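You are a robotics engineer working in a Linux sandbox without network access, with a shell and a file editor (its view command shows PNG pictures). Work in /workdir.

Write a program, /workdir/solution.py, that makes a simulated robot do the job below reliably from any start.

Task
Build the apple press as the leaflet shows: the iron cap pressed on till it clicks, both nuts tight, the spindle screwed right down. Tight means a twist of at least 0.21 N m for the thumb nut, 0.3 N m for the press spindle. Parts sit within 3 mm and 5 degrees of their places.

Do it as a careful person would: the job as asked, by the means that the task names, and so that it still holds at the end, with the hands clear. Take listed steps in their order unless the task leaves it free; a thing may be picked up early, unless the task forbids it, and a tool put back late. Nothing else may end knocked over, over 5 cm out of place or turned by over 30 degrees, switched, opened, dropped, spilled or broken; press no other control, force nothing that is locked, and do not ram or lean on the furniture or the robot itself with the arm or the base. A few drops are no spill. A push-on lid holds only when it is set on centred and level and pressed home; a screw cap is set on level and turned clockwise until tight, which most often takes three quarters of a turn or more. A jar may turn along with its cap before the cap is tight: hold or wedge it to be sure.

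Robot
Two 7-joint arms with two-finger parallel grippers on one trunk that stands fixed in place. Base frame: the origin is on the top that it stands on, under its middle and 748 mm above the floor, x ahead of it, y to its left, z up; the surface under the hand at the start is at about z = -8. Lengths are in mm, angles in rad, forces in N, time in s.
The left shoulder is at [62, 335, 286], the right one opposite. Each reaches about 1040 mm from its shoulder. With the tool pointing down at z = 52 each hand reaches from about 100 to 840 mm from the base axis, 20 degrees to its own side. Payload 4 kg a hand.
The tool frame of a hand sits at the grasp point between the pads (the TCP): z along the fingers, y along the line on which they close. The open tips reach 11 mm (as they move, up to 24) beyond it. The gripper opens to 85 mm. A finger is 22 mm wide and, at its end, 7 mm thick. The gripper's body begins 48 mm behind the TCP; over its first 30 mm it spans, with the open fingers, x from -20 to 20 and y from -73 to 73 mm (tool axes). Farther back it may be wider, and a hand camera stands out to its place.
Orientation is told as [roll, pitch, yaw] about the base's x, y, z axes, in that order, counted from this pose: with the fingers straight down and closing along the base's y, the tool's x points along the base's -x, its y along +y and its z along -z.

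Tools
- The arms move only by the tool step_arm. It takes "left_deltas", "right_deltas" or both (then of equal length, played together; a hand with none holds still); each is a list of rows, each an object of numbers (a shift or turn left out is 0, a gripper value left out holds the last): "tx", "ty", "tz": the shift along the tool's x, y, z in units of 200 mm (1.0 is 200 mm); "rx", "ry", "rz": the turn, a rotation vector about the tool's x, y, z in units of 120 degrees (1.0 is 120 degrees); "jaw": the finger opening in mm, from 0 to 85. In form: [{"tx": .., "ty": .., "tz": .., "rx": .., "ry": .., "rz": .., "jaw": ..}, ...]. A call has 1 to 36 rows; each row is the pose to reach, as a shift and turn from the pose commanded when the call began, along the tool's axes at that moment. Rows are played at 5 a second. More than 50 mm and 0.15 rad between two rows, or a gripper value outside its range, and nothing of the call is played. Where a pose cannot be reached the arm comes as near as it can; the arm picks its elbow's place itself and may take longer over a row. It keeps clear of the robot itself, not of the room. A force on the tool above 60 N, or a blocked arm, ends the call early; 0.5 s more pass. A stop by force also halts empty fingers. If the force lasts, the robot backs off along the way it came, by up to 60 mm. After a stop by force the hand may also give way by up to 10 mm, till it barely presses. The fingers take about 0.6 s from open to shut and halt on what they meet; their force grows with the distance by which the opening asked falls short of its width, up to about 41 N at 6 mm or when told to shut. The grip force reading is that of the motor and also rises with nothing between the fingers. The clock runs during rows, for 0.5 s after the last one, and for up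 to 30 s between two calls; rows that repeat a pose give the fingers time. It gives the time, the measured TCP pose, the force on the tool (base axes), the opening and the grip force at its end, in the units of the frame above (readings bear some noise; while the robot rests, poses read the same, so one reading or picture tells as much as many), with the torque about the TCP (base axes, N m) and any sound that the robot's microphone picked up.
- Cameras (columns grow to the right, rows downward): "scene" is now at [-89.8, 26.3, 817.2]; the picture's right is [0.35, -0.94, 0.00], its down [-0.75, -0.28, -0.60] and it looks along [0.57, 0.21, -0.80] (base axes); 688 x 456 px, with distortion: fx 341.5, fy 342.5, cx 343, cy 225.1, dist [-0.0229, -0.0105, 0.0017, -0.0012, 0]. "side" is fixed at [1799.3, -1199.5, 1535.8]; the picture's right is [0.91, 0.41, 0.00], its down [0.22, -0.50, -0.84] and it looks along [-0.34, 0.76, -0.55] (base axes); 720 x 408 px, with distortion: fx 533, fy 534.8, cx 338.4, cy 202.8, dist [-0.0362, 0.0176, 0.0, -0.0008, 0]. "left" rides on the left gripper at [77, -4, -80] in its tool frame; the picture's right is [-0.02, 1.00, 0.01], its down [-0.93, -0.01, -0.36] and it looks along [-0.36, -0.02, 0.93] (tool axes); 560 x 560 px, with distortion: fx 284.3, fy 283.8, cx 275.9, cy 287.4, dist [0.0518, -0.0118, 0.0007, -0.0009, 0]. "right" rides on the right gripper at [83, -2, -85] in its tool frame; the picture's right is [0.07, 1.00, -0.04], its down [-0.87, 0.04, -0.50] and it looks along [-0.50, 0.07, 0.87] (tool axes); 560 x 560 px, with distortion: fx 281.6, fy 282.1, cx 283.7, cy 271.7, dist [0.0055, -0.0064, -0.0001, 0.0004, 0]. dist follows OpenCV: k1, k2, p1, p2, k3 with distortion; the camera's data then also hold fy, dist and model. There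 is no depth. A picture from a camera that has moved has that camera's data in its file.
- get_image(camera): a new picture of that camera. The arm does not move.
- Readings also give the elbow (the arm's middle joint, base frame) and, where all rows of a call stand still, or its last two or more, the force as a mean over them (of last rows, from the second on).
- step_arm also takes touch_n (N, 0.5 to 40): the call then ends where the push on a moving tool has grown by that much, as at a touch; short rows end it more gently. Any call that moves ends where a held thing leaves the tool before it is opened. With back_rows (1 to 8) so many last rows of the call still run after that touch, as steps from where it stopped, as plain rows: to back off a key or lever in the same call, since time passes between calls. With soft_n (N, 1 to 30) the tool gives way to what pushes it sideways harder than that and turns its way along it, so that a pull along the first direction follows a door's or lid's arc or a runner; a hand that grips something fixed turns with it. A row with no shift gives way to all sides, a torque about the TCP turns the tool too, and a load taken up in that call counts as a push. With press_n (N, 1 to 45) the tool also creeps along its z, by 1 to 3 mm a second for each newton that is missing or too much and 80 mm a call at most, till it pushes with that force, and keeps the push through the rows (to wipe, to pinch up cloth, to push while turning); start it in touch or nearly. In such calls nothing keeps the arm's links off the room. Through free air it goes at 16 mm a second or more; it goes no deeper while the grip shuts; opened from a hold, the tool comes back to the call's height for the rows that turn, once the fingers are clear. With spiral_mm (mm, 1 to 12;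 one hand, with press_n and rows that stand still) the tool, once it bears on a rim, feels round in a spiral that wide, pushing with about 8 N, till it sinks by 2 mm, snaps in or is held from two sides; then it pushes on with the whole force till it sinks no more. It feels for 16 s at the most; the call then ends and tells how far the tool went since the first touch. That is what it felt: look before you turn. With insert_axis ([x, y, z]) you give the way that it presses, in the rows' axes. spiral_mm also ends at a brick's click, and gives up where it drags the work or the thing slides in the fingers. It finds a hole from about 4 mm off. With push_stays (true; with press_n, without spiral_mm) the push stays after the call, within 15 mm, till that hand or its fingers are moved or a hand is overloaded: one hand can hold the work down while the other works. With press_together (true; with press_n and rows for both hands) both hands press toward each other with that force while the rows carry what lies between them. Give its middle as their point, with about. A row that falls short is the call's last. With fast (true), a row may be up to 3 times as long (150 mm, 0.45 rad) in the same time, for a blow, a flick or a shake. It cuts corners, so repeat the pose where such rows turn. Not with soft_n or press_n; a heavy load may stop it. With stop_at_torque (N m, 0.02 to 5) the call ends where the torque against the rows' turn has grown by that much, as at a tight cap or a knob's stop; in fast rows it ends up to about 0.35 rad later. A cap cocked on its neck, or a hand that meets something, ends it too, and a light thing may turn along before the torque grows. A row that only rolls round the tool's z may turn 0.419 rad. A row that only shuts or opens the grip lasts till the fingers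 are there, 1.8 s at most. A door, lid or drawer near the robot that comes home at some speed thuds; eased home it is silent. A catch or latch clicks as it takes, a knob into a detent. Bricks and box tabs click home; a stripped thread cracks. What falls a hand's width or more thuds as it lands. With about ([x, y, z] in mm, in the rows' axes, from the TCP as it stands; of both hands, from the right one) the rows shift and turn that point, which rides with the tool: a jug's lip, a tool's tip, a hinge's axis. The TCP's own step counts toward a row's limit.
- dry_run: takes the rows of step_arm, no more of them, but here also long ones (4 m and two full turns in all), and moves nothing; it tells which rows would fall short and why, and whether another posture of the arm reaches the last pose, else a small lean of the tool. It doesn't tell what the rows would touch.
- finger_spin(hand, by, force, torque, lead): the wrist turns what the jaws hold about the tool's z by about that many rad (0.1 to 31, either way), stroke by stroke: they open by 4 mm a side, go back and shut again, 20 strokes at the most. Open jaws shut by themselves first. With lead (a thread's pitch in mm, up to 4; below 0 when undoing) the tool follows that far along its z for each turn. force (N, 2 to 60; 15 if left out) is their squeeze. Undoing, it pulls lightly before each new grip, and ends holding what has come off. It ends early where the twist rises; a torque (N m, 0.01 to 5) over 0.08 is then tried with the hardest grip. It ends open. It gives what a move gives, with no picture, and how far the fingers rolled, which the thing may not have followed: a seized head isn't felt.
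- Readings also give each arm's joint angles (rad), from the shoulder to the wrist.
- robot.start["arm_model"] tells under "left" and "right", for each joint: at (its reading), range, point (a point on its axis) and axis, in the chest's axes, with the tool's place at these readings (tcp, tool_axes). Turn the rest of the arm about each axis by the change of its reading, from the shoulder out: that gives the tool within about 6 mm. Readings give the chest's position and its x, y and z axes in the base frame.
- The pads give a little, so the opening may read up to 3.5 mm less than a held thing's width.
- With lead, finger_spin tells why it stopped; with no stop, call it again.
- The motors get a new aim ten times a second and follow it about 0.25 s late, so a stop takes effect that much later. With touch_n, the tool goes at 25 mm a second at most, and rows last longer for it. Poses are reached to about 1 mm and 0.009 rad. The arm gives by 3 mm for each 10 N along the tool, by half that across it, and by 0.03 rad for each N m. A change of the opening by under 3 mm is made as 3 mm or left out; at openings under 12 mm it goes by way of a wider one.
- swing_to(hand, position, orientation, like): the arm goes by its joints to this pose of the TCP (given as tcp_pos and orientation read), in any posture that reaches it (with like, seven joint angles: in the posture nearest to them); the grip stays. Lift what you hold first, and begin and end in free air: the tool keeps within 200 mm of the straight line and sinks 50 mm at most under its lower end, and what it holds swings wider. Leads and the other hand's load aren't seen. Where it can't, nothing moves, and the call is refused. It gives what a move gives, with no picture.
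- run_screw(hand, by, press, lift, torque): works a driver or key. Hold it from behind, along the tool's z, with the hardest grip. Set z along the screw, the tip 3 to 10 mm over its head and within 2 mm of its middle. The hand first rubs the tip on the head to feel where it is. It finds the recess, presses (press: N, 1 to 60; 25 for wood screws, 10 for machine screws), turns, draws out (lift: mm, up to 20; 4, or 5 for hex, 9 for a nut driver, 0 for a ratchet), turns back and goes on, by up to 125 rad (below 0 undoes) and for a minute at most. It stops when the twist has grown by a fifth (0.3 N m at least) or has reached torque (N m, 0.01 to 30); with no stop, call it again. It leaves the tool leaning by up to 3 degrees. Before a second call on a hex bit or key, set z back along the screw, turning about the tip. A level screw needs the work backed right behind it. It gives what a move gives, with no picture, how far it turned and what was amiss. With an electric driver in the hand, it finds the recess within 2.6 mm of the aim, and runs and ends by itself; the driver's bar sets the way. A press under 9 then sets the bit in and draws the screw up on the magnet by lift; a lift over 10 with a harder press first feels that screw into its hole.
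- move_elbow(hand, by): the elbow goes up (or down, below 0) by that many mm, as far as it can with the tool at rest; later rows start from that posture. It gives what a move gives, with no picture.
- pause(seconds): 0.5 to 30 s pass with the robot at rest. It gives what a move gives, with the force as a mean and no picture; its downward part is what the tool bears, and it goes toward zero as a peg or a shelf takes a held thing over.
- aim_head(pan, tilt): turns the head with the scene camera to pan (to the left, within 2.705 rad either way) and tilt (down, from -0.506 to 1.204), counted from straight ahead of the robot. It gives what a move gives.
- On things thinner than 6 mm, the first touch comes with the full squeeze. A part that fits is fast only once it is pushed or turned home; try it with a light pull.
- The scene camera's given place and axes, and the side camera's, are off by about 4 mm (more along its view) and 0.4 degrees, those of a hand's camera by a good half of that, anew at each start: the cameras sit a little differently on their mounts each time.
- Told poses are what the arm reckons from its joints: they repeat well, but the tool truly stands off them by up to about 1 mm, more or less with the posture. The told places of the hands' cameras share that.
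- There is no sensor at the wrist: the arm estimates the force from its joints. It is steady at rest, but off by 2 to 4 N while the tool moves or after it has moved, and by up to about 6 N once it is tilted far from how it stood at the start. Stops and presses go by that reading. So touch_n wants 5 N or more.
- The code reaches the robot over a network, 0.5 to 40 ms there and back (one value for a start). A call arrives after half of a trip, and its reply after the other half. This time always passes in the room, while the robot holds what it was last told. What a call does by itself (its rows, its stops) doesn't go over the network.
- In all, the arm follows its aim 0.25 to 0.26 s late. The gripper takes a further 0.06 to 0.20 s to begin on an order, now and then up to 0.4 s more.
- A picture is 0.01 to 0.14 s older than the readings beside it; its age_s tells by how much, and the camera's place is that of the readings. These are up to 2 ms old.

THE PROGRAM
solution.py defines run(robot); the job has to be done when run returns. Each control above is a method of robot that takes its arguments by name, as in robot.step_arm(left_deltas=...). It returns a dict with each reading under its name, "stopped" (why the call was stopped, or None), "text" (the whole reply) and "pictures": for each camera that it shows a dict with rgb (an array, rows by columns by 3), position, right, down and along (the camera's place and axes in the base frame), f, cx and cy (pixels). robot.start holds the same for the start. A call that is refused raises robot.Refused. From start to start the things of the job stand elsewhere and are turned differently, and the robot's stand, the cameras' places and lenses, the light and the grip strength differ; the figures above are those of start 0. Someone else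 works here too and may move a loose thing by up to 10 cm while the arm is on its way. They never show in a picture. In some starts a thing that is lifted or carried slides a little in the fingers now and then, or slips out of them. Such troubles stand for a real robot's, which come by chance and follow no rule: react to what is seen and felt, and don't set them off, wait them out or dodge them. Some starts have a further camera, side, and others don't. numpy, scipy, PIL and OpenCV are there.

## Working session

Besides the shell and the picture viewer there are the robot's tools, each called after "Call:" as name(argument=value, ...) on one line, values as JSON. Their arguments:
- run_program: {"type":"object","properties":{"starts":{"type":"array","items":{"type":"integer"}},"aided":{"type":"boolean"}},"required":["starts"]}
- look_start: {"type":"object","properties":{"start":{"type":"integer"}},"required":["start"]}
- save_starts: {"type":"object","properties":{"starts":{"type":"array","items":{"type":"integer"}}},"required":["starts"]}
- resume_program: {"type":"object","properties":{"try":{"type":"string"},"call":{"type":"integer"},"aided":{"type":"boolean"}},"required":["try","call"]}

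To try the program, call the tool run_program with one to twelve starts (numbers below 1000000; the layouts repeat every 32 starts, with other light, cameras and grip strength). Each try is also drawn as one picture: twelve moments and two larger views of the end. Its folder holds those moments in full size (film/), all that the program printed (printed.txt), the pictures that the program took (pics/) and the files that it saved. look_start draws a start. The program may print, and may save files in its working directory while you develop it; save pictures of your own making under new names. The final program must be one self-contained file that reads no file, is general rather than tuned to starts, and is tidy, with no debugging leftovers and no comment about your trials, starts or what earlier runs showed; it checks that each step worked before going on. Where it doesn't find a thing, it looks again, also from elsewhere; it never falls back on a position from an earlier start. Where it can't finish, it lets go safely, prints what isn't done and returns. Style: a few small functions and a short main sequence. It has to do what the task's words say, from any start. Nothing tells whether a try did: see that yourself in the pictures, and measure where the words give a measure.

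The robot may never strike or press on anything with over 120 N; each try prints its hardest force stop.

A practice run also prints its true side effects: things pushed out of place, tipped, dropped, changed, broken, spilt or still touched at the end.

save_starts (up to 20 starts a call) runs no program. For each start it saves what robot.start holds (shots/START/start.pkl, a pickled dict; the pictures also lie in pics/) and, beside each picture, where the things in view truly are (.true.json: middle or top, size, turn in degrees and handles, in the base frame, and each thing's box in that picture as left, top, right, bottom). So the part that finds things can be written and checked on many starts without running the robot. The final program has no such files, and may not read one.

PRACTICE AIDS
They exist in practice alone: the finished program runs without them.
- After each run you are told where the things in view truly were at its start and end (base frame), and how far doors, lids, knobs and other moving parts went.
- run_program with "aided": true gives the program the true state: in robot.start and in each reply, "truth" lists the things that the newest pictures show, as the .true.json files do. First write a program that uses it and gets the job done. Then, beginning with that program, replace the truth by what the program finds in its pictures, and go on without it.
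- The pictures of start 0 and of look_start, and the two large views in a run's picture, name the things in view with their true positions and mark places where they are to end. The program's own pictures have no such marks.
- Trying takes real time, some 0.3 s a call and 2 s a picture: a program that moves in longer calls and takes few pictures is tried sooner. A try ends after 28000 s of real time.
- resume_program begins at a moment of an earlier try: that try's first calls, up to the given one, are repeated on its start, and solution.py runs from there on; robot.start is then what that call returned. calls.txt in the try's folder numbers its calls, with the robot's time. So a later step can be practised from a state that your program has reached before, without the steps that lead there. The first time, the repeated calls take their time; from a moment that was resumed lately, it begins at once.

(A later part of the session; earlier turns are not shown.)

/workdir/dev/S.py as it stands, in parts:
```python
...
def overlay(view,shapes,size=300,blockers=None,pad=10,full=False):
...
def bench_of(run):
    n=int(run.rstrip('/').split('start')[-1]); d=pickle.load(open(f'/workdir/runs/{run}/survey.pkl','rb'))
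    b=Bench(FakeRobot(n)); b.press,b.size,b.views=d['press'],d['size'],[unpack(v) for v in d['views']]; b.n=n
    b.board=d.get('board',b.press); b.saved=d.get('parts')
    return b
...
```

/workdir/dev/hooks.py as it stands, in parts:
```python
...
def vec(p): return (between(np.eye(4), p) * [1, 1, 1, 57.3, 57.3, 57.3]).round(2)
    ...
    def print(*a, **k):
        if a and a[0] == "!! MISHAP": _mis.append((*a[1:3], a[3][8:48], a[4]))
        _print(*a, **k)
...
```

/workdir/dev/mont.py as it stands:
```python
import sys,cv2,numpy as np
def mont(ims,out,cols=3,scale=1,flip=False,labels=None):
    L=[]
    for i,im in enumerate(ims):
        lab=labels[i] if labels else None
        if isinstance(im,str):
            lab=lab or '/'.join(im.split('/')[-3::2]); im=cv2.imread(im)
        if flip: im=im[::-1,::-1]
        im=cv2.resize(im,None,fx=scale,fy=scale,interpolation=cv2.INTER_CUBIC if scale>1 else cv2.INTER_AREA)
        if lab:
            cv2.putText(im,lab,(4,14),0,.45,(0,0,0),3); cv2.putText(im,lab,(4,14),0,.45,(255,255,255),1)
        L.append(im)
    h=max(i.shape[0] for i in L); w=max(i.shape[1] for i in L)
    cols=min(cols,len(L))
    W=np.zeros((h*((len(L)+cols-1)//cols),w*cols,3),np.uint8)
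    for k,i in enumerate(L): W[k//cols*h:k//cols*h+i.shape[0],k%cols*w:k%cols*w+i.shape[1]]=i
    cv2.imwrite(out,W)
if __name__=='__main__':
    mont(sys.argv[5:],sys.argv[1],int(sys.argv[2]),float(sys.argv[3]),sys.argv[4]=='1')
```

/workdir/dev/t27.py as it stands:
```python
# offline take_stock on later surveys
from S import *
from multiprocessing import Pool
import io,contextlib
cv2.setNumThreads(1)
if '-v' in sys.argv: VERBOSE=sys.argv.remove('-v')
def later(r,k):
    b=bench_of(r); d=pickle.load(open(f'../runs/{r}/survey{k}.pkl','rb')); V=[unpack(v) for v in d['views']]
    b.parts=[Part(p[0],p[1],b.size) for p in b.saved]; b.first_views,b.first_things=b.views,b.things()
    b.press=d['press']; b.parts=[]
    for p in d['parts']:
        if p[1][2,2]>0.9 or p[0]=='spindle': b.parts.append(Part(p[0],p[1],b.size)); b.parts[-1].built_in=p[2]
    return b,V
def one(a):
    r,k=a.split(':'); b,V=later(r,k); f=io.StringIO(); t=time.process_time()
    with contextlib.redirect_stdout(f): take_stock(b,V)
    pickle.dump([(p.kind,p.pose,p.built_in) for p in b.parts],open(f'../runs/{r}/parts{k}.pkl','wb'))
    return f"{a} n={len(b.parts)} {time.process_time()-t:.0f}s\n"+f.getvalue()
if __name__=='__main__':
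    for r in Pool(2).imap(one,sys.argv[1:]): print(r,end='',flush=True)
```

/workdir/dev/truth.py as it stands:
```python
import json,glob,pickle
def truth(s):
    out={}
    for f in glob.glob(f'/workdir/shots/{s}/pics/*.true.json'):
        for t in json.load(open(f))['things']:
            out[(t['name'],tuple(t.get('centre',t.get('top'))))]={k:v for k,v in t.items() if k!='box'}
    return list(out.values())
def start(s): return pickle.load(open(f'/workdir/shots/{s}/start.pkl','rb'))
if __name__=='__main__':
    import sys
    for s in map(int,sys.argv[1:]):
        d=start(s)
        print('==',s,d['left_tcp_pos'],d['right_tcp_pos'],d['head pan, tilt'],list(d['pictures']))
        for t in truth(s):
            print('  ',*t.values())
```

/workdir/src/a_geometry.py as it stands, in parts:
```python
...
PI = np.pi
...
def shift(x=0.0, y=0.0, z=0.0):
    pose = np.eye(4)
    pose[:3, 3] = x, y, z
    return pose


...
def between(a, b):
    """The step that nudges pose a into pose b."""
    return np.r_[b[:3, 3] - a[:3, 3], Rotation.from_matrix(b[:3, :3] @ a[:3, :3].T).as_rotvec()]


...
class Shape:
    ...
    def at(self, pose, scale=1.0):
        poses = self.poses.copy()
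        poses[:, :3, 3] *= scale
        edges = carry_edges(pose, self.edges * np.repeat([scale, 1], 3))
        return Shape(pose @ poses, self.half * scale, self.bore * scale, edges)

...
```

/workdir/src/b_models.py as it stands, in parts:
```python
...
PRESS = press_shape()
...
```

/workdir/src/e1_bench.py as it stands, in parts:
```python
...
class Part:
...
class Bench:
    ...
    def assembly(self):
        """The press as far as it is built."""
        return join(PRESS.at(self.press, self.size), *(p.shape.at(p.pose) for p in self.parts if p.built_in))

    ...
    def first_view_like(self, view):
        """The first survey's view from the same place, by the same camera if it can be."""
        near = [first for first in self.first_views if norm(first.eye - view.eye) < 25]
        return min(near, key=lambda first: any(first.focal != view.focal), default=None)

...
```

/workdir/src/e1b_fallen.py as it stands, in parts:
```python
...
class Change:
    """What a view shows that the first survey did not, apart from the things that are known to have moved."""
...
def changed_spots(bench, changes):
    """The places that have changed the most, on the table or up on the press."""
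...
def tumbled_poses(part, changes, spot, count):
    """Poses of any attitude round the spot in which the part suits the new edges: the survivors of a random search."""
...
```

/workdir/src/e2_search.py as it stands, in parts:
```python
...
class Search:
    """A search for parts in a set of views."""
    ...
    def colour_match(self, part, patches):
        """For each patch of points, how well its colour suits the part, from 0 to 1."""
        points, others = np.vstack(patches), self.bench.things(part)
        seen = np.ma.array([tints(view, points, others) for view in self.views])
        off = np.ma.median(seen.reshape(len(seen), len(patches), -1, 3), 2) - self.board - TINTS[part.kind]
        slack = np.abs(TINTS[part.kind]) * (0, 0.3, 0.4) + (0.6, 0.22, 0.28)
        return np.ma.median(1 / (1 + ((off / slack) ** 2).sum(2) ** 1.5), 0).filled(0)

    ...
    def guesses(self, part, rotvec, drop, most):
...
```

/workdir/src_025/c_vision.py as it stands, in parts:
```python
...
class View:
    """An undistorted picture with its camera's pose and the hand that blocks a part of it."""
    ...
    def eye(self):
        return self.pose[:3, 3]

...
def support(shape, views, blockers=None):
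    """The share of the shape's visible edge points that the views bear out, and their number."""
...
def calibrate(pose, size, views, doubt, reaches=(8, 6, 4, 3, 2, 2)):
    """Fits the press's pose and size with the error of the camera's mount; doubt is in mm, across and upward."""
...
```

Call:
run_program(starts=[100,101,102,103,104,105,106,107,108,109,110,111])

```text
start 100: the program ran to its end; ended at 1821 s after 772 calls; force stops 0; side effects: none; picture: runs/026_start100/film.png
truly, at the start (base frame, mm): oak stave middle [557.0, -236.0, 66.0], turned -93.0 degrees; oak stave middle [534.0, -185.0, 66.0], turned 93.0 degrees; oak stave middle [542.0, -133.0, 66.0], turned -85.0 degrees; oak stave middle [579.0, -94.0, 66.0], turned -93.0 degrees; oak stave middle [543.0, -67.0, 66.0], turned -95.0 degrees; oak stave middle [430.0, -219.0, 66.0], turned -111.0 degrees; oak stave middle [440.0, -178.0, 66.0], turned -83.0 degrees; oak stave middle [459.0, -143.0, 66.0], turned -93.0 degrees; oak stave middle [461.0, -98.0, 66.0], turned -93.0 degrees; oak stave middle [444.0, -57.0, 66.0], turned -103.0 degrees; drain ring middle [614.0, 323.0, 15.0], turned -56.0 degrees; spout sieve middle [655.0, 212.0, 32.0], turned -96.0 degrees; basket hoop middle [474.0, 305.0, 19.0], turned -167.0 degrees; wooden plunger middle [449.0, 533.0, 62.0], turned -23.0 degrees; cross beam middle [679.0, -194.0, 21.0], turned -69.0 degrees; iron cap middle [710.0, 383.0, 18.0], turned 77.0 degrees
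truly, at the end (base frame, mm): oak stave middle [561.0, 107.0, 94.0], turned 87.0 degrees; oak stave middle [523.0, 59.0, 94.0], turned -164.0 degrees; oak stave middle [490.0, 61.0, 94.0], turned -20.0 degrees; oak stave middle [495.0, 160.0, 94.0], turned 16.0 degrees; oak stave middle [457.0, 112.0, 94.0], turned -92.0 degrees; oak stave middle [550.0, 77.0, 94.0], turned -129.0 degrees; oak stave middle [553.0, 139.0, 94.0], turned -57.0 degrees; oak stave middle [527.0, 159.0, 94.0], turned 160.0 degrees; oak stave middle [465.0, 81.0, 94.0], turned -57.0 degrees; oak stave middle [468.0, 142.0, 94.0], turned 52.0 degrees; drain ring middle [509.0, 111.0, 42.0], turned 147.0 degrees; spout sieve middle [594.0, 106.0, 59.0], turned -92.0 degrees; basket hoop middle [510.0, 109.0, 144.0], turned -77.0 degrees; wooden plunger middle [510.0, 109.0, 103.0], turned -23.0 degrees; cross beam middle [509.0, 111.0, 190.0], turned -92.0 degrees; iron cap middle [510.0, 109.0, 158.0], turned -13.0 degrees
                                                                                                                                                                                                                                                                                                                                                                                                                                                                                                                                                                                                                                                                                                                                                                                                                                                                                                                                                                                                                                                                                                                                                                                                                                                                                                                                                                                                                                    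                                                                                                                                                                                                                                                                                                                                                                                                                                                                                                                                                                                                                                                                                                                
SUMMARY [(1, 1, "the ring is no longer where it was')", 207.6), (2, 1, "'let fall')", 354.4), (3, 1, "'let fall')", 504.3), (5, 1, "'let fall')", 816.3), (15, 1, "'let fall')", 1285.4), (16, 1, "'let fall')", 1431.7), (17, 1, "'let fall')", 1616.7)] [(353.1, 'FALL stave'), (503.0, 'FALL stave'), (815.0, 'FALL stave'), (1252.2, 'heard: snap'), (1284.1, 'FALL beam'), (1430.4, 'FALL nut'), (1615.4, 'FALL nut')] cpu 1028 real 3976

start 101: the simulator could not run this start; take another

start 102: the program ran to its end; ended at 2975 s after 1266 calls; force stops 0; side effects: none; picture: runs/026_start102/film.png
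truly, at the start (base frame, mm): oak stave middle [590.0, -253.0, 62.0], turned -86.0 degrees; oak stave middle [569.0, -212.0, 62.0], turned -80.0 degrees; oak stave middle [588.0, -165.0, 62.0], turned -89.0 degrees; oak stave middle [567.0, -109.0, 62.0], turned -75.0 degrees; oak stave middle [587.0, -77.0, 62.0], turned -89.0 degrees; oak stave middle [489.0, -255.0, 62.0], turned -89.0 degrees; oak stave middle [488.0, -211.0, 62.0], turned -89.0 degrees; oak stave middle [488.0, -167.0, 62.0], turned -89.0 degrees; oak stave middle [504.0, -123.0, 62.0], turned 89.0 degrees; oak stave middle [508.0, -63.0, 62.0], turned -76.0 degrees; drain ring middle [640.0, 271.0, 11.0], turned -21.0 degrees; spout sieve middle [656.0, 189.0, 28.0], turned -92.0 degrees; basket hoop middle [386.0, 281.0, 15.0], turned -13.0 degrees; wooden plunger middle [425.0, 455.0, 63.0], turned 132.0 degrees; cross beam middle [665.0, -229.0, 18.0], turned -86.0 degrees; iron cap middle [705.0, 311.0, 14.0], turned -131.0 degrees
truly, at the end (base frame, mm): oak stave middle [563.0, 116.0, 89.0], turned -53.0 degrees; oak stave middle [537.0, 135.0, 89.0], turned -17.0 degrees; oak stave middle [505.0, 134.0, 89.0], turned -161.0 degrees; oak stave middle [572.0, 87.0, 89.0], turned -89.0 degrees; oak stave middle [480.0, 115.0, 89.0], turned -125.0 degrees; oak stave middle [539.0, 37.0, 89.0], turned 19.0 degrees; oak stave middle [507.0, 36.0, 89.0], turned -17.0 degrees; oak stave middle [564.0, 57.0, 89.0], turned 55.0 degrees; oak stave middle [481.0, 54.0, 89.0], turned -53.0 degrees; oak stave middle [471.0, 84.0, 89.0], turned -89.0 degrees; drain ring middle [523.0, 84.0, 38.0], turned 87.0 degrees; spout sieve middle [607.0, 87.0, 55.0], turned 91.0 degrees; basket hoop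 middle [520.0, 87.0, 139.0], turned 26.0 degrees; wooden plunger middle [522.0, 85.0, 99.0], turned 160.0 degrees; cross beam middle [522.0, 85.0, 184.0], turned -88.0 degrees; iron cap middle [553.0, 103.0, 75.0], turned -52.0 degrees
                                                                                                                                                                                                                                                                                                                                                                                                                                                                                                                                                                                                                                                                                                                                                                                                                                                                                                                                                                                                                                                                                                                                                                                                                                                                                                                                                                                                                                                                                                                                                                                                                        
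SUMMARY [(2, 1, "'let fall')", 242.7), (3, 1, "'let fall')", 359.5), (4, 1, "'let fall')", 472.0), (5, 1, "'let fall')", 657.3), (6, 1, "'let fall')", 875.9), (7, 1, "'let fall')", 1121.2), (11, 1, "'let fall')", 1469.3), (12, 1, "'let fall')", 1749.9), (13, 1, "'let fall')", 1893.7), (14, 1, "'let fall')", 2049.6), (14, 2, "the cap cannot be gripped where it lies'", 2113.7), (14, 3, "the cap is no longer where it was')", 2246.4), (14, 4, "the cap cannot be gripped where it lies'", 2312.5), (14, 5, "the cap is no longer where it was')", 2445.1), (16, 1, "'let fall')", 2514.4), (18, 1, "'let fall')", 2746.9)] [(241.6, 'FALL stave'), (358.2, 'FALL stave'), (470.6, 'FALL stave'), (656.0, 'FALL stave'), (874.8, 'FALL stave'), (1119.9, 'FALL stave'), (1467.9, 'FALL stave'), (1748.7, 'FALL hoop'), (1892.3, 'FALL plunger'), (2048.2, 'FALL cap'), (14, 'GAVE UP cap'), (2513.1, 'FALL nut'), (2745.5, 'FALL spindle')] cpu 2222 real 5947

start 103: the program did not end by itself; ended at 246 s after 117 calls; force stops 0; side effects: press sieve was dropped, not set down; picture: runs/026_start103/film.png
truly, at the start (base frame, mm): oak stave middle [564.0, -105.0, 61.0], turned -86.0 degrees; oak stave middle [561.0, -60.0, 61.0], turned 92.0 degrees; oak stave middle [558.0, -15.0, 61.0], turned -86.0 degrees; oak stave middle [529.0, 17.0, 61.0], turned -106.0 degrees; oak stave middle [552.0, 75.0, 61.0], turned -86.0 degrees; oak stave middle [445.0, -108.0, 61.0], turned -84.0 degrees; oak stave middle [434.0, -54.0, 61.0], turned -82.0 degrees; oak stave middle [480.0, -5.0, 61.0], turned -84.0 degrees; oak stave middle [453.0, 23.0, 61.0], turned -86.0 degrees; oak stave middle [450.0, 68.0, 61.0], turned -86.0 degrees; drain ring middle [634.0, 456.0, 10.0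], turned 158.0 degrees; spout sieve middle [638.0, 363.0, 27.0], turned -92.0 degrees; basket hoop middle [298.0, 490.0, 10.0], turned -4.0 degrees; wooden plunger middle [396.0, 668.0, 56.0], turned 75.0 degrees; cross beam middle [644.0, -26.0, 16.0], turned -99.0 degrees; iron cap middle [579.0, 610.0, 13.0], turned 0.0 degrees
truly, at the end (base frame, mm): oak stave middle [564.0, -105.0, 61.0], turned -86.0 degrees; oak stave middle [561.0, -60.0, 61.0], turned 92.0 degrees; oak stave middle [558.0, -15.0, 61.0], turned -86.0 degrees; oak stave middle [529.0, 17.0, 61.0], turned -106.0 degrees; oak stave middle [552.0, 75.0, 61.0], turned -86.0 degrees; oak stave middle [445.0, -108.0, 61.0], turned -84.0 degrees; oak stave middle [434.0, -54.0, 61.0], turned -82.0 degrees; oak stave middle [480.0, -5.0, 61.0], turned -84.0 degrees; oak stave middle [453.0, 23.0, 61.0], turned -86.0 degrees; oak stave middle [450.0, 68.0, 61.0], turned -86.0 degrees; drain ring middle [634.0, 456.0, 10.0], turned 158.0 degrees; spout sieve middle [641.0, 363.0, 27.0], turned -91.0 degrees; basket hoop middle [298.0, 490.0, 10.0], turned -4.0 degrees; wooden plunger middle [396.0, 668.0, 56.0], turned 75.0 degrees; cross beam middle [644.0, -26.0, 16.0], turned -99.0 degrees; iron cap middle [579.0, 610.0, 13.0], turned 0.0 degrees
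       press spotted 0.81
       seen z 5.5
       elbow 16 16
       elbow 16 16
       press [478.73 236.65   5.31   0.     0.     3.71] 0.975 [-1.55  1.37 -0.42 -0.15  0.24  0.  ] [-0.64 -1.86  2.23 -0.01  0.09 -0.12] (0.82, 4966) (0.79, 3416)
       found hoop 0.7 1.0 [298. 489.  12.] [0.12 0.   0.99]
       found beam 0.71 1.0 [644. -27.  16.] [0. 0. 1.]
       found ring 0.8 1.0 [634. 455.  10.] [-0.  0.  1.]
       found plunger 0.45 1.0 [397. 662.  26.] [-0.   -0.14  0.99]
       found stave 0.54 1.0 [ 446. -109.   61.] [ 0. -0.  1.]
       found cap 0.62 1.0 [580. 610.  12.] [0. 0. 1.]
       found nut 0.67 1.0 [633. 160.  11.] [-0. -0.  1.]
       found nut 0.59 1.0 [649. 210.  11.] [-0. -0.  1.]
       found spindle 0.47 1.0 [521. 557.  67.] [-0.  0.  1.]
       found sieve 0.52 1.0 [639. 363.  27.] [-0.  0.  1.]
== sieve left 0 0 0.0 True
       pregrasp [-0.11  0.24  0.01 -0.07 -0.01 -0.34] (0.63, 85)
 182.1 at [ 0.31 -0.5  -0.03 -0.01 -0.16  0.11] f [0.4 1.2 1.3] t [-0.3   0.11  0.  ] o 20.9 0.0 []
 183.3 shut 3.9 [ 0.21 -0.4  -0.03 -0.01 -0.16  0.11] f [0.3 1.1 1.5] t [-0.29  0.11  0.  ] o 4.0 32.3 []
  ** 187.5 heard: thud
!! LET FALL sieve 187.5 [164. 106. 211.]
!! MISHAP 0 1 Dropped('let fall') 188.4 []
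       in seat? [ 0.25  0.   -0.25 -0.09  0.02  0.01] 0.13
       gone spindle 0.43 [521.19 557.09  67.33]
       gone sieve 0.35 [639.88 362.19  26.83]
       found sieve 0.49 1.0 [642. 362.  27.] [ 0. -0.  1.]

start 104: the simulator could not run this start; take another

start 105: the simulator could not run this start; take another

start 106: the program ran to its end; ended at 1699 s after 699 calls; force stops 0; side effects: none; picture: runs/026_start106/film.png
truly, at the start (base frame, mm): oak stave middle [538.0, -121.0, 64.0], turned -91.0 degrees; oak stave middle [556.0, -80.0, 64.0], turned -92.0 degrees; oak stave middle [557.0, -35.0, 64.0], turned -92.0 degrees; oak stave middle [558.0, 11.0, 64.0], turned -89.0 degrees; oak stave middle [577.0, 73.0, 64.0], turned -79.0 degrees; oak stave middle [450.0, -123.0, 64.0], turned -92.0 degrees; oak stave middle [451.0, -77.0, 64.0], turned -91.0 degrees; oak stave middle [453.0, -32.0, 64.0], turned -92.0 degrees; oak stave middle [454.0, 14.0, 64.0], turned -92.0 degrees; oak stave middle [455.0, 60.0, 64.0], turned 92.0 degrees; drain ring middle [613.0, 442.0, 11.0], turned 58.0 degrees; spout sieve middle [676.0, 312.0, 29.0], turned -97.0 degrees; basket hoop middle [397.0, 448.0, 15.0], turned 4.0 degrees; wooden plunger middle [358.0, 594.0, 62.0], turned 115.0 degrees; cross beam middle [659.0, -124.0, 18.0], turned -145.0 degrees; iron cap middle [696.0, 438.0, 14.0], turned 35.0 degrees
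truly, at the end (base frame, mm): oak stave middle [544.0, 259.0, 92.0], turned 124.0 degrees; oak stave middle [515.0, 177.0, 92.0], turned -163.0 degrees; oak stave middle [482.0, 178.0, 92.0], turned 160.0 degrees; oak stave middle [485.0, 280.0, 92.0], turned -164.0 degrees; oak stave middle [447.0, 230.0, 92.0], turned 88.0 degrees; oak stave middle [543.0, 195.0, 92.0], turned -127.0 degrees; oak stave middle [518.0, 279.0, 92.0], turned -20.0 degrees; oak stave middle [553.0, 227.0, 92.0], turned -92.0 degrees; oak stave middle [456.0, 198.0, 92.0], turned -56.0 degrees; oak stave middle [458.0, 262.0, 92.0], turned 52.0 degrees; drain ring middle [501.0, 227.0, 39.0], turned 58.0 degrees; spout sieve middle [588.0, 226.0, 56.0], turned 88.0 degrees; basket hoop middle [500.0, 228.0, 143.0], turned -31.0 degrees; wooden plunger middle [501.0, 228.0, 102.0], turned 32.0 degrees; cross beam middle [500.0, 228.0, 191.0], turned -92.0 degrees; iron cap middle [501.0, 228.0, 157.0], turned 36.0 degrees
                                                                                                                                                                                                                                                                                                                                                                                                                                                                                                                                                                                                                                                                                                                                                                                                                                                                                                                                                                                                                                                                                                                                                                                                                                                                                                                                                                                                                                  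                                                                                                                                                                                                                                                                                                                                                                                                                                                                                                                                                                                                                                                                                                                                                                                                                                                                      
SUMMARY [(6, 1, "'let fall')", 396.0), (10, 1, "'a part slipped out of the fingers')", 723.8), (18, 1, "'let fall')", 1490.8)] [(394.9, 'FALL stave'), (723.8, 'stopped in row 11 (left hand): the held thing left'), (1346.8, 'heard: snap'), (1489.7, 'FALL spindle')] cpu 654 real 3449

start 107: the simulator could not run this start; take another

start 108: the program did not end by itself; ended at 232 s after 110 calls; force stops 0; side effects: none; picture: runs/026_start108/film.png
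truly, at the start (base frame, mm): oak stave middle [537.0, -189.0, 63.0], turned -96.0 degrees; oak stave middle [541.0, -145.0, 63.0], turned -96.0 degrees; oak stave middle [525.0, -88.0, 63.0], turned -112.0 degrees; oak stave middle [551.0, -57.0, 63.0], turned -96.0 degrees; oak stave middle [555.0, -13.0, 63.0], turned 84.0 degrees; oak stave middle [458.0, -160.0, 63.0], turned -79.0 degrees; oak stave middle [423.0, -141.0, 63.0], turned -102.0 degrees; oak stave middle [425.0, -96.0, 63.0], turned -95.0 degrees; oak stave middle [450.0, -46.0, 63.0], turned 80.0 degrees; oak stave middle [455.0, -2.0, 63.0], turned -96.0 degrees; drain ring middle [688.0, 371.0, 12.0], turned 112.0 degrees; spout sieve middle [689.0, 235.0, 28.0], turned -100.0 degrees; basket hoop middle [372.0, 387.0, 11.0], turned 116.0 degrees; wooden plunger middle [418.0, 572.0, 60.0], turned 167.0 degrees; cross beam middle [598.0, -263.0, 6.0], turned 172.0 degrees; iron cap middle [718.0, 509.0, 14.0], turned -26.0 degrees
truly, at the end (base frame, mm): oak stave middle [537.0, -189.0, 63.0], turned -96.0 degrees; oak stave middle [541.0, -145.0, 63.0], turned -96.0 degrees; oak stave middle [525.0, -88.0, 63.0], turned -112.0 degrees; oak stave middle [551.0, -57.0, 63.0], turned -96.0 degrees; oak stave middle [555.0, -13.0, 63.0], turned 84.0 degrees; oak stave middle [458.0, -160.0, 63.0], turned -79.0 degrees; oak stave middle [423.0, -141.0, 63.0], turned -102.0 degrees; oak stave middle [425.0, -96.0, 63.0], turned -95.0 degrees; oak stave middle [450.0, -46.0, 63.0], turned 80.0 degrees; oak stave middle [455.0, -2.0, 63.0], turned -96.0 degrees; drain ring middle [688.0, 371.0, 12.0], turned 112.0 degrees; spout sieve middle [689.0, 235.0, 28.0], turned -100.0 degrees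; basket hoop middle [372.0, 387.0, 11.0], turned 116.0 degrees; wooden plunger middle [418.0, 572.0, 60.0], turned 167.0 degrees; cross beam middle [598.0, -263.0, 6.0], turned 172.0 degrees; iron cap middle [718.0, 509.0, 14.0], turned -26.0 degrees
       press spotted 0.67
       seen z 7.8
       press [511.62 157.1    7.7    0.     0.    -6.1 ] 0.961 [ 2.06  2.78  2.14  0.06  0.12 -0.01] [-0.05  0.85  0.29  0.16  0.19 -0.14] (0.73, 5173) (0.41, 3401)
       found hoop 0.44 1.0 [373. 388.  15.] [0.12 0.01 0.99]
       found beam 0.48 1.0 [ 597. -263.    7.] [-0. -0.  1.]
       found ring 0.6 1.0 [689. 371.  12.] [-0. -0.  1.]
       found stave 0.47 1.0 [556. -14.  63.] [-0. -0.  1.]
       found stave 0.47 1.0 [ 542. -145.   63.] [-0.  0.  1.]
       found stave 0.46 1.0 [455.  -4.  63.] [ 0. -0.  1.]
       found stave 0.45 1.0 [551. -58.  63.] [-0.  0.  1.]
       found stave 0.45 1.0 [425. -97.  63.] [0. 0. 1.]
       found stave 0.44 1.0 [451. -47.  63.] [-0.  0.  1.]
       found stave 0.43 1.0 [ 458. -161.   63.] [0. 0. 1.]
       found stave 0.4 1.0 [525. -88.  63.] [ 0. -0.  1.]
       found stave 0.31 1.0 [ 424. -144.   63.] [0.06 0.08 0.99]
       found cap 0.5 1.0 [719. 509.  14.] [-0.  0.  1.]
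       found nut 0.49 1.0 [665. 172.  13.] [-0.  0.  1.]
       found nut 0.48 1.0 [654.  71.  13.] [-0.  0.  1.]
       found spindle 0.28 1.0 [535. 483.  18.] [-0.06  0.96  0.26]
       found sieve 0.54 1.0 [ 658. -288.   15.] [ 0.1  -0.06  0.99]
       found plunger 0.22 1.0 [375. 384.  29.] [ 0.16 -0.    0.99]
== sieve right 10 15 0.0 True
       pregrasp [-0.77 -0.85  0.04 -0.25  0.    0.02] (0.65, 85)
 162.8 at [-0.94  0.43  0.36 -0.01  0.08  0.01] f [ 1.1 -1.2  0.1] t [ 0.23  0.14 -0.1 ] o 20.8 0.1 []
 163.7 shut 3.8 [-0.84  0.23  0.26 -0.01  0.08  0.01] f [ 1.1 -1.3  0. ] t [ 0.25  0.15 -0.12] o 0.0 25.0 []
!! MISHAP 0 1 Failed('the fingers missed the sieve') 163.7 []
       in seat? [ 0.55  0.05 -0.33 -0.52  0.39  0.15] 0.12
       gone hoop 0.44 [372.38 388.    14.88]
       gone stave 0.35 [ 423.51 -143.48   62.94]
       gone spindle 0.41 [534.69 484.1   15.68]
       gone plunger 0.21 [376.27 386.54  28.73]

start 109: the simulator could not run this start; take another

start 110: the simulator could not run this start; take another

start 111: the simulator could not run this start; take another
```

```bash
free -m; cat /sys/fs/cgroup/memory.max /sys/fs/cgroup/memory.events 2>/dev/null; dmesg 2>/dev/null | tail -8 | cut -c1-220; cd /workdir/runs; ls -d 026*; for d in 026*; do echo $d $(ls $d | tr '\n' ' '); done
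```

```text
               total        used        free      shared  buff/cache   available
Mem:            3984         368        3233          13         612        3616
Swap:              0           0           0
026_start100
026_start101
026_start102
026_start103
026_start104
026_start106
026_start107
026_start108
026_start109
026_start110
026_start111
026_start100 calls.txt film film.png pics printed.txt solution.py survey.pkl survey2.pkl survey3.pkl survey4.pkl survey5.pkl survey6.pkl survey7.pkl survey8.pkl
026_start101 pics printed.txt solution.py survey.pkl
026_start102 calls.txt film film.png pics printed.txt solution.py survey.pkl survey10.pkl survey11.pkl survey2.pkl survey3.pkl survey4.pkl survey5.pkl survey6.pkl survey7.pkl survey8.pkl survey9.pkl
026_start103 calls.txt film film.png pics printed.txt solution.py survey.pkl
026_start104 pics printed.txt solution.py survey.pkl
026_start106 calls.txt film film.png pics printed.txt solution.py survey.pkl survey2.pkl survey3.pkl survey4.pkl
026_start107 pics printed.txt solution.py survey.pkl
026_start108 calls.txt film film.png pics printed.txt solution.py survey.pkl
026_start109 pics printed.txt solution.py survey.pkl survey2.pkl
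026_start110 pics printed.txt solution.py survey.pkl
026_start111 pics printed.txt solution.py survey.pkl
```

```bash
cd /workdir/runs; for n in 101 104 107 109 110 111; do echo "-- $n"; grep -a "press \[" 026_start$n/printed.txt | cut -c1-200; tail -n 4 026_start$n/printed.txt | cut -c1-160; done; cd ../dev; cat > t35.py <<'E'
from t27 import *
import resource,tracemalloc
def m(t): print(t, resource.getrusage(resource.RUSAGE_SELF).ru_maxrss//1024,'MB', [x//2**20 for x in tracemalloc.get_traced_memory()], round(time.process_time())); tracemalloc.reset_peak()
tracemalloc.start()
m('start'); b,V=later('025_start52',2); m('loaded')
C=[Change(b,v) for v in V if b.first_view_like(v)]; m('changes')
S=Search(b,V,C); p=Part('stave',np.eye(4),b.size)
pts,sc=changed_spots(b,C); m('spots')
S.colour_match(p,pts[:,None]); m('colour')
tumbled_poses(p,C,pts[0],6); m('tumbled')
S.guesses(p,X*PI/2,0,5); m('guesses')
S.guesses(Part('beam',np.eye(4),b.size),X*PI/2,0,5); m('guesses beam')
E
python3 t35.py
```

```text
-- 101
       press [487.51 -41.65   4.16   0.     0.    40.41] 0.934 [-0.19  2.08  0.64 -0.2   0.02  0.08] [ 4.3  -1.54  5.43 -0.14 -0.18  0.03] (0.84, 5017) (0.67, 3546)
       gone stave 0.44 [ 684.12 -290.08   57.95]
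       gone stave 0.44 [ 596.5  -262.05   57.84]
       gone nut 0.42 [607.34  34.45   9.99]
       gone spindle 0.38 [303.44 309.3   10.66]
-- 104
       press [559.02 219.88   3.55   0.     0.    -4.4 ] 0.974 [-1.79 -1.42 -2.8  -0.21  0.13  0.01] [ 0.53 -2.98 -2.31 -0.19  0.1  -0.1 ] (0.85, 5066) (0.7, 3697)
!! MISHAP 1 1 Dropped('let fall') 189.5 []
       hold [ 0.28 -0.26 -0.31 -0.   -0.14 -0.  ] 0.16
       in seat? [ 0.69 -0.7  -0.3   0.09 -0.05 -0.  ] 0.22
       gone ring 0.07 [712.04 508.86   7.91]
-- 107
       press [479.91   1.6   11.17   0.     0.    42.61] 0.966 [ 0.05  2.2   0.22  0.07  0.02 -0.15] [ 0.42  0.59  1.42 -0.16  0.11  0.13] (0.77, 5000) (0.56, 3420)
       in seat? [ 0.03 -0.37  0.4   0.18 -0.37  1.08] 0.12
       gone plunger 0.39 [145.09 254.93  32.42]
       gone stave 0.1 [617.38 -81.39  66.71]
       gone spindle 0.35 [309.81 311.68  21.73]
-- 109
       press [493.81  58.3    7.01   0.     0.   -46.88] 0.954 [0.26 0.05 5.03 0.01 0.06 0.19] [ 2.31 -2.27 -1.89 -0.24 -0.03  0.08] (0.85, 4859) (0.37, 3536)
       in seat? [0.59 0.17 0.03 0.11 0.41 0.01] 0.18
       gone ring 0.06 [703.41 132.83  11.28]
       gone stave 0.45 [ 252.55 -115.3    61.84]
       found ring 0.77 1 [675. 121.  11.] [-0.  0.  1.]
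-- 110
       press [510.18 297.25   3.79   0.     0.     4.87] 0.93 [ 0.03  1.31 -5.52 -0.09  0.29 -0.33] [-0.32 -0.42  1.9   0.29  0.29  0.08] (0.78, 5213) (0.67, 3590)
       in seat? [ 0.31 -0.32 -0.32 -0.71  0.29 -1.55] 0.13
       gone plunger 0.45 [378.72 687.95  24.06]
       gone stave 0.01 [459.72 292.34  57.19]
       gone spindle 0.37 [594.48 709.53   2.96]
-- 111
       press [528.14 184.69   8.6    0.     0.     0.93] 1.001 [ 0.18  1.1  -1.53  0.07  0.22  0.23] [1.63 0.65 4.95 0.06 0.2  0.02] (0.83, 5034) (0.73, 3686)
!! MISHAP 3 1 Dropped('let fall') 245.6 []
       in seat? [ 0.57  0.82 -0.22 -0.15  0.07  1.93] 0.13
       gone stave 0.12 [594.94  18.22  66.22]
       gone spindle 0.41 [540.33 511.37  19.25]
start 95 MB [0, 0] 1
loaded 239 MB [135, 140] 1
changes 443 MB [186, 325] 4
spots 443 MB [186, 273] 5
colour 443 MB [186, 288] 6
tumbled 443 MB [186, 234] 8
guesses 480 MB [186, 326] 13
guesses beam 602 MB [186, 448] 25
```

```bash
cd /workdir/runs; grep -a "press \[" 02[0156]*/printed.txt | sed 's/\/printed.txt: *press//' | awk '{$1=$1};1' | sed 's/\[[^]]*\]//' | cut -c1-200; cd ../dev; cat > t36.py <<'E'
from S import *
ims=[]
for r in sys.argv[1:]:
    b=bench_of(r); V=b.views[7:12]
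    print(r,[round(support(b.assembly(),[v])[0],2) for v in b.views])
    ims+=[overlay(v,[b.assembly()],320) for v in V]
mont(ims,'../view/a.png',5)
E
python3 t36.py 026_start108 026_start109 026_start107
```

```text
020_start1  0.975 [-1.75 0.55 0.75 -0.08 -0.09 -0.26] [ 1.86 -3.37 -1.5 0.13 0.05 0.06] (0.79, 5226) (0.76, 3674)
020_start13  0.953 [ 2.28 -0.49 -0.57 -0.1 0.18 0.04] [ 0.13 -0.61 0.78 -0.08 0.09 0.15] (0.76, 5006) (0.57, 3589)
020_start14  0.928 [-2.99 1.43 -0.03 -0. 0.12 -0.04] [ 1.83 0.57 -3.24 -0.01 0.06 -0.05] (0.78, 5011) (0.43, 3577)
020_start2  0.951 [ 1.99 -1.14 -3.93 -0.26 -0.1 -0.08] [ 1.4 -1.68 -2.61 -0.11 0.15 0.17] (0.82, 5029) (0.69, 3592)
020_start3  0.963 [ 1.81 0.73 -2.21 -0.37 0.18 -0.14] [ 1.72 -1.12 4.2 -0.1 0.2 0.08] (0.74, 5031) (0.58, 3349)
020_start6  0.958 [-1.22 1.73 -0.94 -0.06 0.31 0.29] [-1.1 -1.47 1.01 0.12 -0.03 -0.11] (0.78, 5199) (0.84, 3414)
021_start40  0.973 [ 1.47 1.93 -1.48 -0.22 -0.1 0.07] [ 2.33 0.72 3.84 -0.25 -0.02 0. ] (0.79, 4968) (0.57, 3640)
021_start42  0.996 [-0.72 3.5 -3.33 0.15 -0.25 -0.14] [ 2.29 2.01 1.5 0.05 0.02 -0.07] (0.79, 5050) (0.79, 3381)
021_start43  0.965 [ 0.39 -0.04 3.83 0.13 0.17 0.22] [ 2.61 -1.63 -1.69 -0.03 0.24 0. ] (0.75, 4985) (0.76, 3430)
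021_start44  0.96 [ 0.56 1.02 2.61 -0.2 0.21 0.15] [ 1.93 -0.54 0.59 -0.22 0.1 -0.04] (0.84, 5178) (0.68, 3631)
021_start45  0.953 [ 1.78 -2.02 0.97 -0.06 0.03 0.18] [-0.94 0.61 -5.48 -0.07 -0. 0.02] (0.82, 5284) (0.71, 3252)
021_start65  0.974 [ 1.62 2.05 -1.01 0.01 0.25 0.05] [ 1.53 0.81 -0.26 -0.14 -0.16 -0.01] (0.73, 4951) (0.49, 3479)
021_start66  0.951 [ 3.43 -0.08 -4.42 -0.15 0.08 0.27] [-1.54 -1.32 3.18 0.03 -0.23 0.15] (0.82, 5036) (0.65, 3609)
025_start46  0.931 [-1.91 -0.06 -1.6 -0.23 0.08 -0.32] [ 1.65 1.25 -2.91 0.37 -0.22 -0.33] (0.79, 4999) (0.84, 3509)
025_start47  0.999 [ 1.65 0.48 4.63 -0.09 -0.11 0.21] [-0.96 -1.07 3.52 -0.11 -0. -0.18] (0.79, 5134) (0.66, 3406)
025_start48  0.941 [ 0.3 0. 1.98 -0.18 0.08 0.23] [ 1.07 0.8 4.02 0.12 0.29 -0.06] (0.83, 5189) (0.74, 3574)
025_start49  0.992 [-0.7 0.26 4.8 -0.03 -0. 0.02] [ 0.1 2.18 7.39 -0.01 -0.02 -0.04] (0.85, 5019) (0.81, 3615)
025_start50  0.926 [-0.74 -0.29 -2.56 -0.01 -0.04 -0.07] [ 2.67 -1.84 -1.99 -0.42 -0.22 0.07] (0.77, 5097) (0.73, 3496)
025_start51  0.994 [-0.88 0.07 -3.92 -0.2 0.07 0.05] [ 0.51 -1.03 -0.54 0.09 0.18 0.08] (0.84, 5012) (0.62, 3392)
025_start52  0.947 [ 1.32 2.13 2.59 0.15 -0. 0.03] [-2.62 0.65 2.89 0.14 -0.07 0.11] (0.84, 5017) (0.82, 3660)
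025_start53  0.992 [-0.01 -0.99 0.16 -0.09 0.01 -0.12] [ 2.35 -1.39 0.48 -0.04 0.24 -0.3 ] (0.79, 5287) (0.63, 3295)
025_start54  0.925 [ 0.94 1.85 1.85 -0.06 0.05 -0.14] [ 0.61 -1.2 -0.89 0.27 0.08 0.04] (0.72, 5188) (0.67, 3394)
025_start55  0.961 [ 0.42 1.24 -3.11 0.09 -0.11 0.28] [ 1.62 -1.56 0.33 0.03 0.19 -0.05] (0.84, 5010) (0.78, 3541)
025_start56  0.981 [-1.22 -1.01 -0.17 0.03 0.08 0.1 ] [ 2.1 -0.08 2.27 -0.27 -0.23 0.08] (0.8, 5197) (0.71, 3547)
025_start57  0.947 [-0.07 -0.23 -1.81 -0.18 -0. 0.13] [-0.79 0.32 -3.31 -0.15 0.02 0. ] (0.82, 5234) (0.84, 3280)
026_start100  0.969 [ 2.06 0.99 -2.31 -0. 0.03 0.18] [ 0.54 0.16 1.72 -0.1 -0.05 -0.2 ] (0.85, 4997) (0.35, 3332)
026_start101  0.934 [-0.19 2.08 0.64 -0.2 0.02 0.08] [ 4.3 -1.54 5.43 -0.14 -0.18 0.03] (0.84, 5017) (0.67, 3546)
026_start102  0.958 [ 0.69 0.29 1.11 -0.04 0.03 -0.15] [ 1.71 1.57 -1.66 -0.05 0.17 -0.2 ] (0.84, 5069) (0.45, 3414)
026_start103  0.975 [-1.55 1.37 -0.42 -0.15 0.24 0. ] [-0.64 -1.86 2.23 -0.01 0.09 -0.12] (0.82, 4966) (0.79, 3416)
026_start104  0.974 [-1.79 -1.42 -2.8 -0.21 0.13 0.01] [ 0.53 -2.98 -2.31 -0.19 0.1 -0.1 ] (0.85, 5066) (0.7, 3697)
026_start106  0.995 [ 0.78 1.53 1.43 -0.11 0.21 -0.12] [-1.19 0.12 2.34 -0.04 0.16 0.24] (0.84, 5075) (0.78, 3616)
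026_start107  0.966 [ 0.05 2.2 0.22 0.07 0.02 -0.15] [ 0.42 0.59 1.42 -0.16 0.11 0.13] (0.77, 5000) (0.56, 3420)
026_start108  0.961 [ 2.06 2.78 2.14 0.06 0.12 -0.01] [-0.05 0.85 0.29 0.16 0.19 -0.14] (0.73, 5173) (0.41, 3401)
026_start109  0.954 [0.26 0.05 5.03 0.01 0.06 0.19] [ 2.31 -2.27 -1.89 -0.24 -0.03 0.08] (0.85, 4859) (0.37, 3536)
026_start110  0.93 [ 0.03 1.31 -5.52 -0.09 0.29 -0.33] [-0.32 -0.42 1.9 0.29 0.29 0.08] (0.78, 5213) (0.67, 3590)
026_start111  1.001 [ 0.18 1.1 -1.53 0.07 0.22 0.23] [1.63 0.65 4.95 0.06 0.2 0.02] (0.83, 5034) (0.73, 3686)
026_start108 [np.float64(0.65), np.float64(0.68), np.float64(0.8), np.float64(0.78), np.float64(0.71), np.float64(0.72), np.float64(0.78), np.float64(0.37), np.float64(0.45), np.float64(0.42), np.float64(0.36), np.float64(0.44), np.float64(0.34), np.float64(0.37), np.float64(0.35), np.float64(0.3), np.float64(0.27), np.float64(0.68)]
026_start109 [np.float64(0.84), np.float64(0.85), np.float64(0.86), np.float64(0.85), np.float64(0.81), np.float64(0.83), np.float64(0.88), np.float64(0.36), np.float64(0.42), np.float64(0.35), np.float64(0.34), np.float64(0.4), np.float64(0.56), np.float64(0.0), np.float64(0.26), np.float64(0.29), np.float64(0.0), np.float64(0.13)]
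026_start107 [np.float64(0.73), np.float64(0.72), np.float64(0.82), np.float64(0.8), np.float64(0.73), np.float64(0.75), np.float64(0.8), np.float64(0.52), np.float64(0.51), np.float64(0.58), np.float64(0.6), np.float64(0.57), np.float64(0.51), np.float64(0.0), np.float64(0.52), np.float64(0.57), np.float64(0.0), np.float64(0.5)]
```

View /workdir/view/a.png

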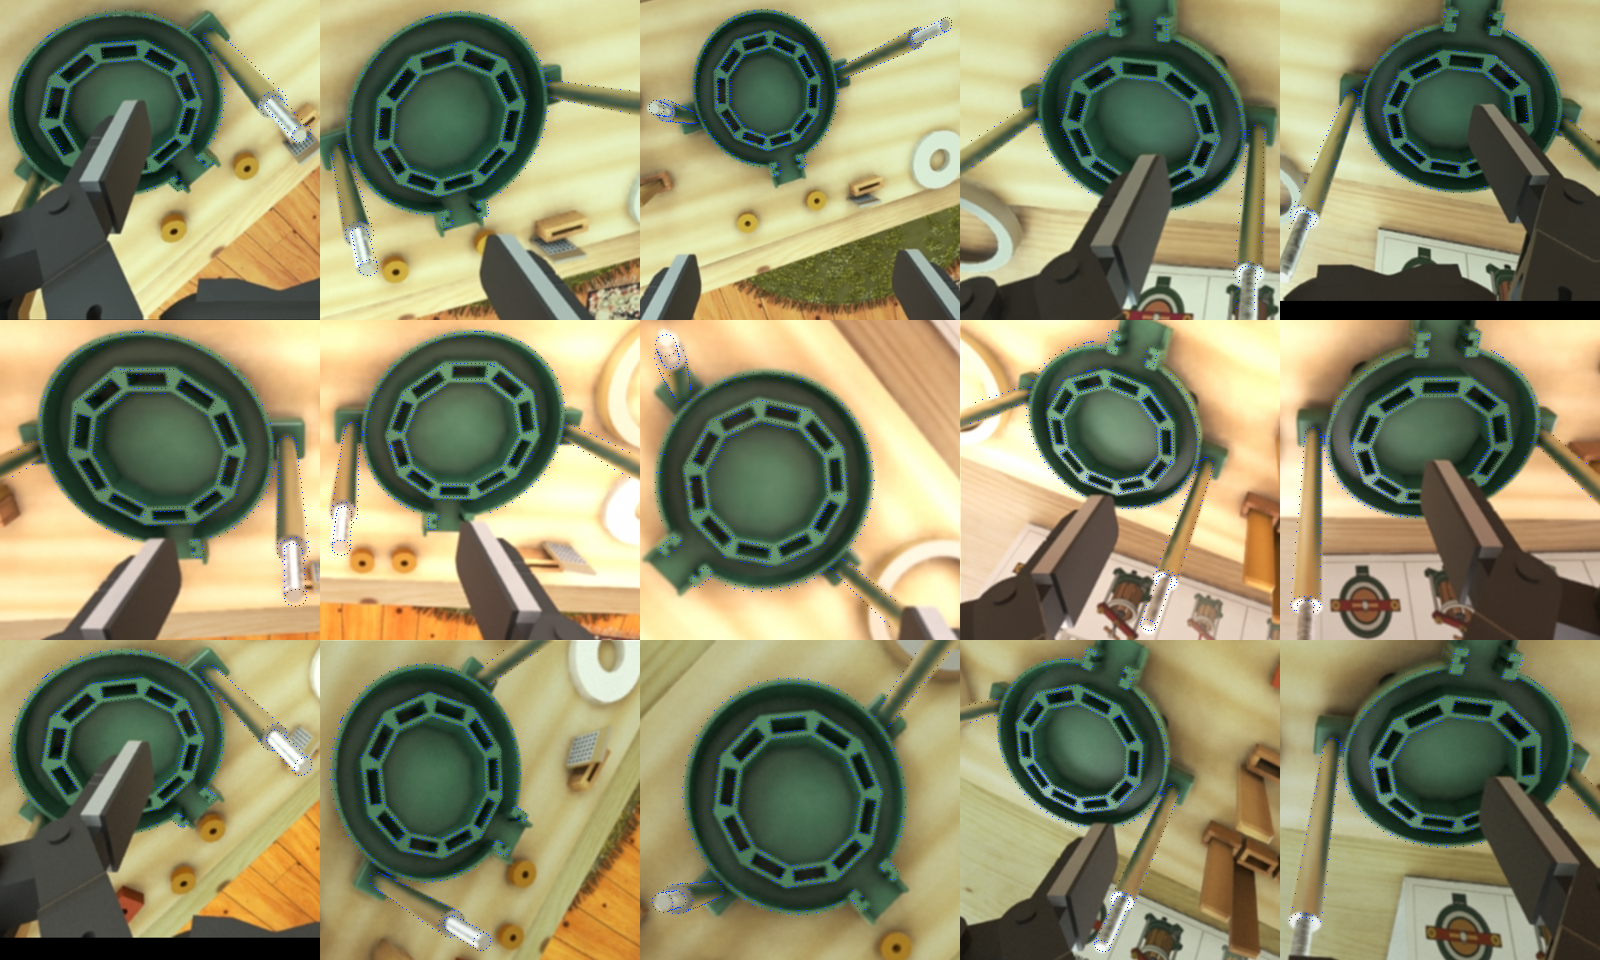

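```bash
cd /workdir/dev; cat > t37.py <<'E'
from S import *
from multiprocessing import Pool
def one(r):
    b=bench_of(r); out=r
    for doubt in ((0.2,0.1),(1.5,1.5)):
        V=[copy.copy(v) for v in b.views[7:12]]
        for v in V: v.pose=View(v.picture).pose
        p,s,e=calibrate(b.press,b.size,V,doubt)
        out+=f" | {(between(b.press,p)*[1,1,1,57,57,57])[[0,1,2,5]]} {s/b.size:.4f} {vec(e)[:3]} {support(PRESS.at(p,s),V)[0]:.2f} {support(PRESS.at(shift(*(p-b.press)[:3,3])@b.press,b.size),V)[0]:.2f}"
    return out
for r in Pool(2).imap(one,sys.argv[1:]): print(r)
E
python3 t37.py 026_start{100,102,107,108,109} 020_start14 021_start65 025_start{46,51}; grep -a -h "host\|==" ../runs/026_start100/printed.txt | head -30
```

```text
026_start100 | [-1.49  1.18  0.04  0.14] 0.9989 [0.54 0.16 1.72] 0.82 0.81 | [-1.54  1.2   0.09  0.21] 0.9985 [0.49 0.17 1.69] 0.82 0.81
026_start102 | [-1.31 -0.51 -0.13  0.06] 0.9984 [ 1.71  1.57 -1.66] 0.75 0.74 | [-1.37 -0.3  -2.48  0.08] 0.9989 [1.65 0.61 0.25] 0.76 0.75
026_start107 | [ 0.37  0.98  0.1  -0.07] 1.0004 [0.42 0.59 1.42] 0.81 0.81 | [ 0.57  0.85  1.16 -0.11] 1.0006 [0.68 1.08 0.39] 0.82 0.81
026_start108 | [-0.4  -1.44 -0.15 -0.04] 1.0003 [-0.05  0.85  0.29] 0.85 0.85 | [-0.43 -1.23 -1.92 -0.08] 1.0020 [-0.07  0.07  1.46] 0.86 0.84
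026_start109 | [-1.72 -0.08  0.   -0.01] 1.0006 [ 2.31 -2.27 -1.89] 0.78 0.78 | [-1.77 -0.07 -0.09 -0.  ] 1.0010 [ 2.34 -2.26 -1.91] 0.78 0.78
020_start14 | [ 0.79 -1.38  0.08 -0.06] 1.0016 [ 1.83  0.57 -3.24] 0.84 0.83 | [ 0.79 -1.47  0.29 -0.06] 1.0023 [ 1.8  0.8 -3.5] 0.85 0.83
021_start65 | [0.66 0.98 0.12 0.13] 1.0015 [ 1.53  0.81 -0.26] 0.77 0.75 | [0.64 1.02 0.1  0.22] 1.0026 [ 1.37  0.73 -0.42] 0.77 0.75
025_start46 | [-0.08 -0.03 -0.31  0.  ] 0.9998 [ 1.65  1.25 -2.91] 0.86 0.86 | [-0.02  0.15 -0.93 -0.04] 1.0011 [ 1.72  0.72 -2.77] 0.86 0.86
025_start51 | [ 0.94  0.25  0.04 -0.01] 1.0010 [ 0.51 -1.03 -0.54] 0.81 0.80 | [ 0.95  0.29  0.23 -0.01] 1.0016 [ 0.37 -0.97 -0.81] 0.81 0.80
== sieve left 0 0 0.0 True
       host [-0.    0.14 -0.44  0.    0.   -0.03] (0.86, 259)
== ring left 0 0 0.7 True
== ring left 0 0 0.7 True
       host [-0.15 -0.13  0.13  0.    0.   -0.03] (0.85, 419)
== stave left 0 0 0.0 True
== stave left 0 0 0.0 True
       host [-0.42 -0.22  0.04  0.    0.   -0.05] (0.88, 748)
== stave left 0 0 0.0 True
== stave left 37 45 3.7 False
       host [-1.19  0.1   0.44  0.    0.   -0.01] (0.64, 202)
== stave left 0 0 0.0 True
       host [-0.45 -0.28 -0.52  0.    0.    0.17] (0.8, 500)
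== stave left 0 0 0.0 True
       host [ 0.16  0.31 -0.1   0.    0.   -0.19] (0.82, 763)
== stave left 0 0 0.0 True
== stave left 0 0 0.0 True
       host [-0.03  0.34 -0.17  0.    0.    0.1 ] (0.82, 839)
== stave left 0 0 0.0 True
       host [ 0.22  0.2  -0.35  0.    0.   -0.05] (0.76, 662)
== stave left 0 0 0.0 True
       host [-0.1   0.23 -0.15  0.    0.    0.01] (0.78, 923)
== stave right 0 0 0.0 True
       host [ 1.03 -1.55 -0.58  0.    0.    0.11] (0.67, 415)
== stave left 0 0 0.0 True
       host [-2.   -0.53 -0.2   0.    0.   -0.05] (0.77, 935)
== stave left 0 0 0.0 True
       host [ 0.26 -0.22 -0.72  0.    0.   -0.11] (0.71, 694)
== stave right 0 0 0.0 True
       host [-0.92 -1.87 -0.48  0.    0.   -0.15] (0.66, 466)
```

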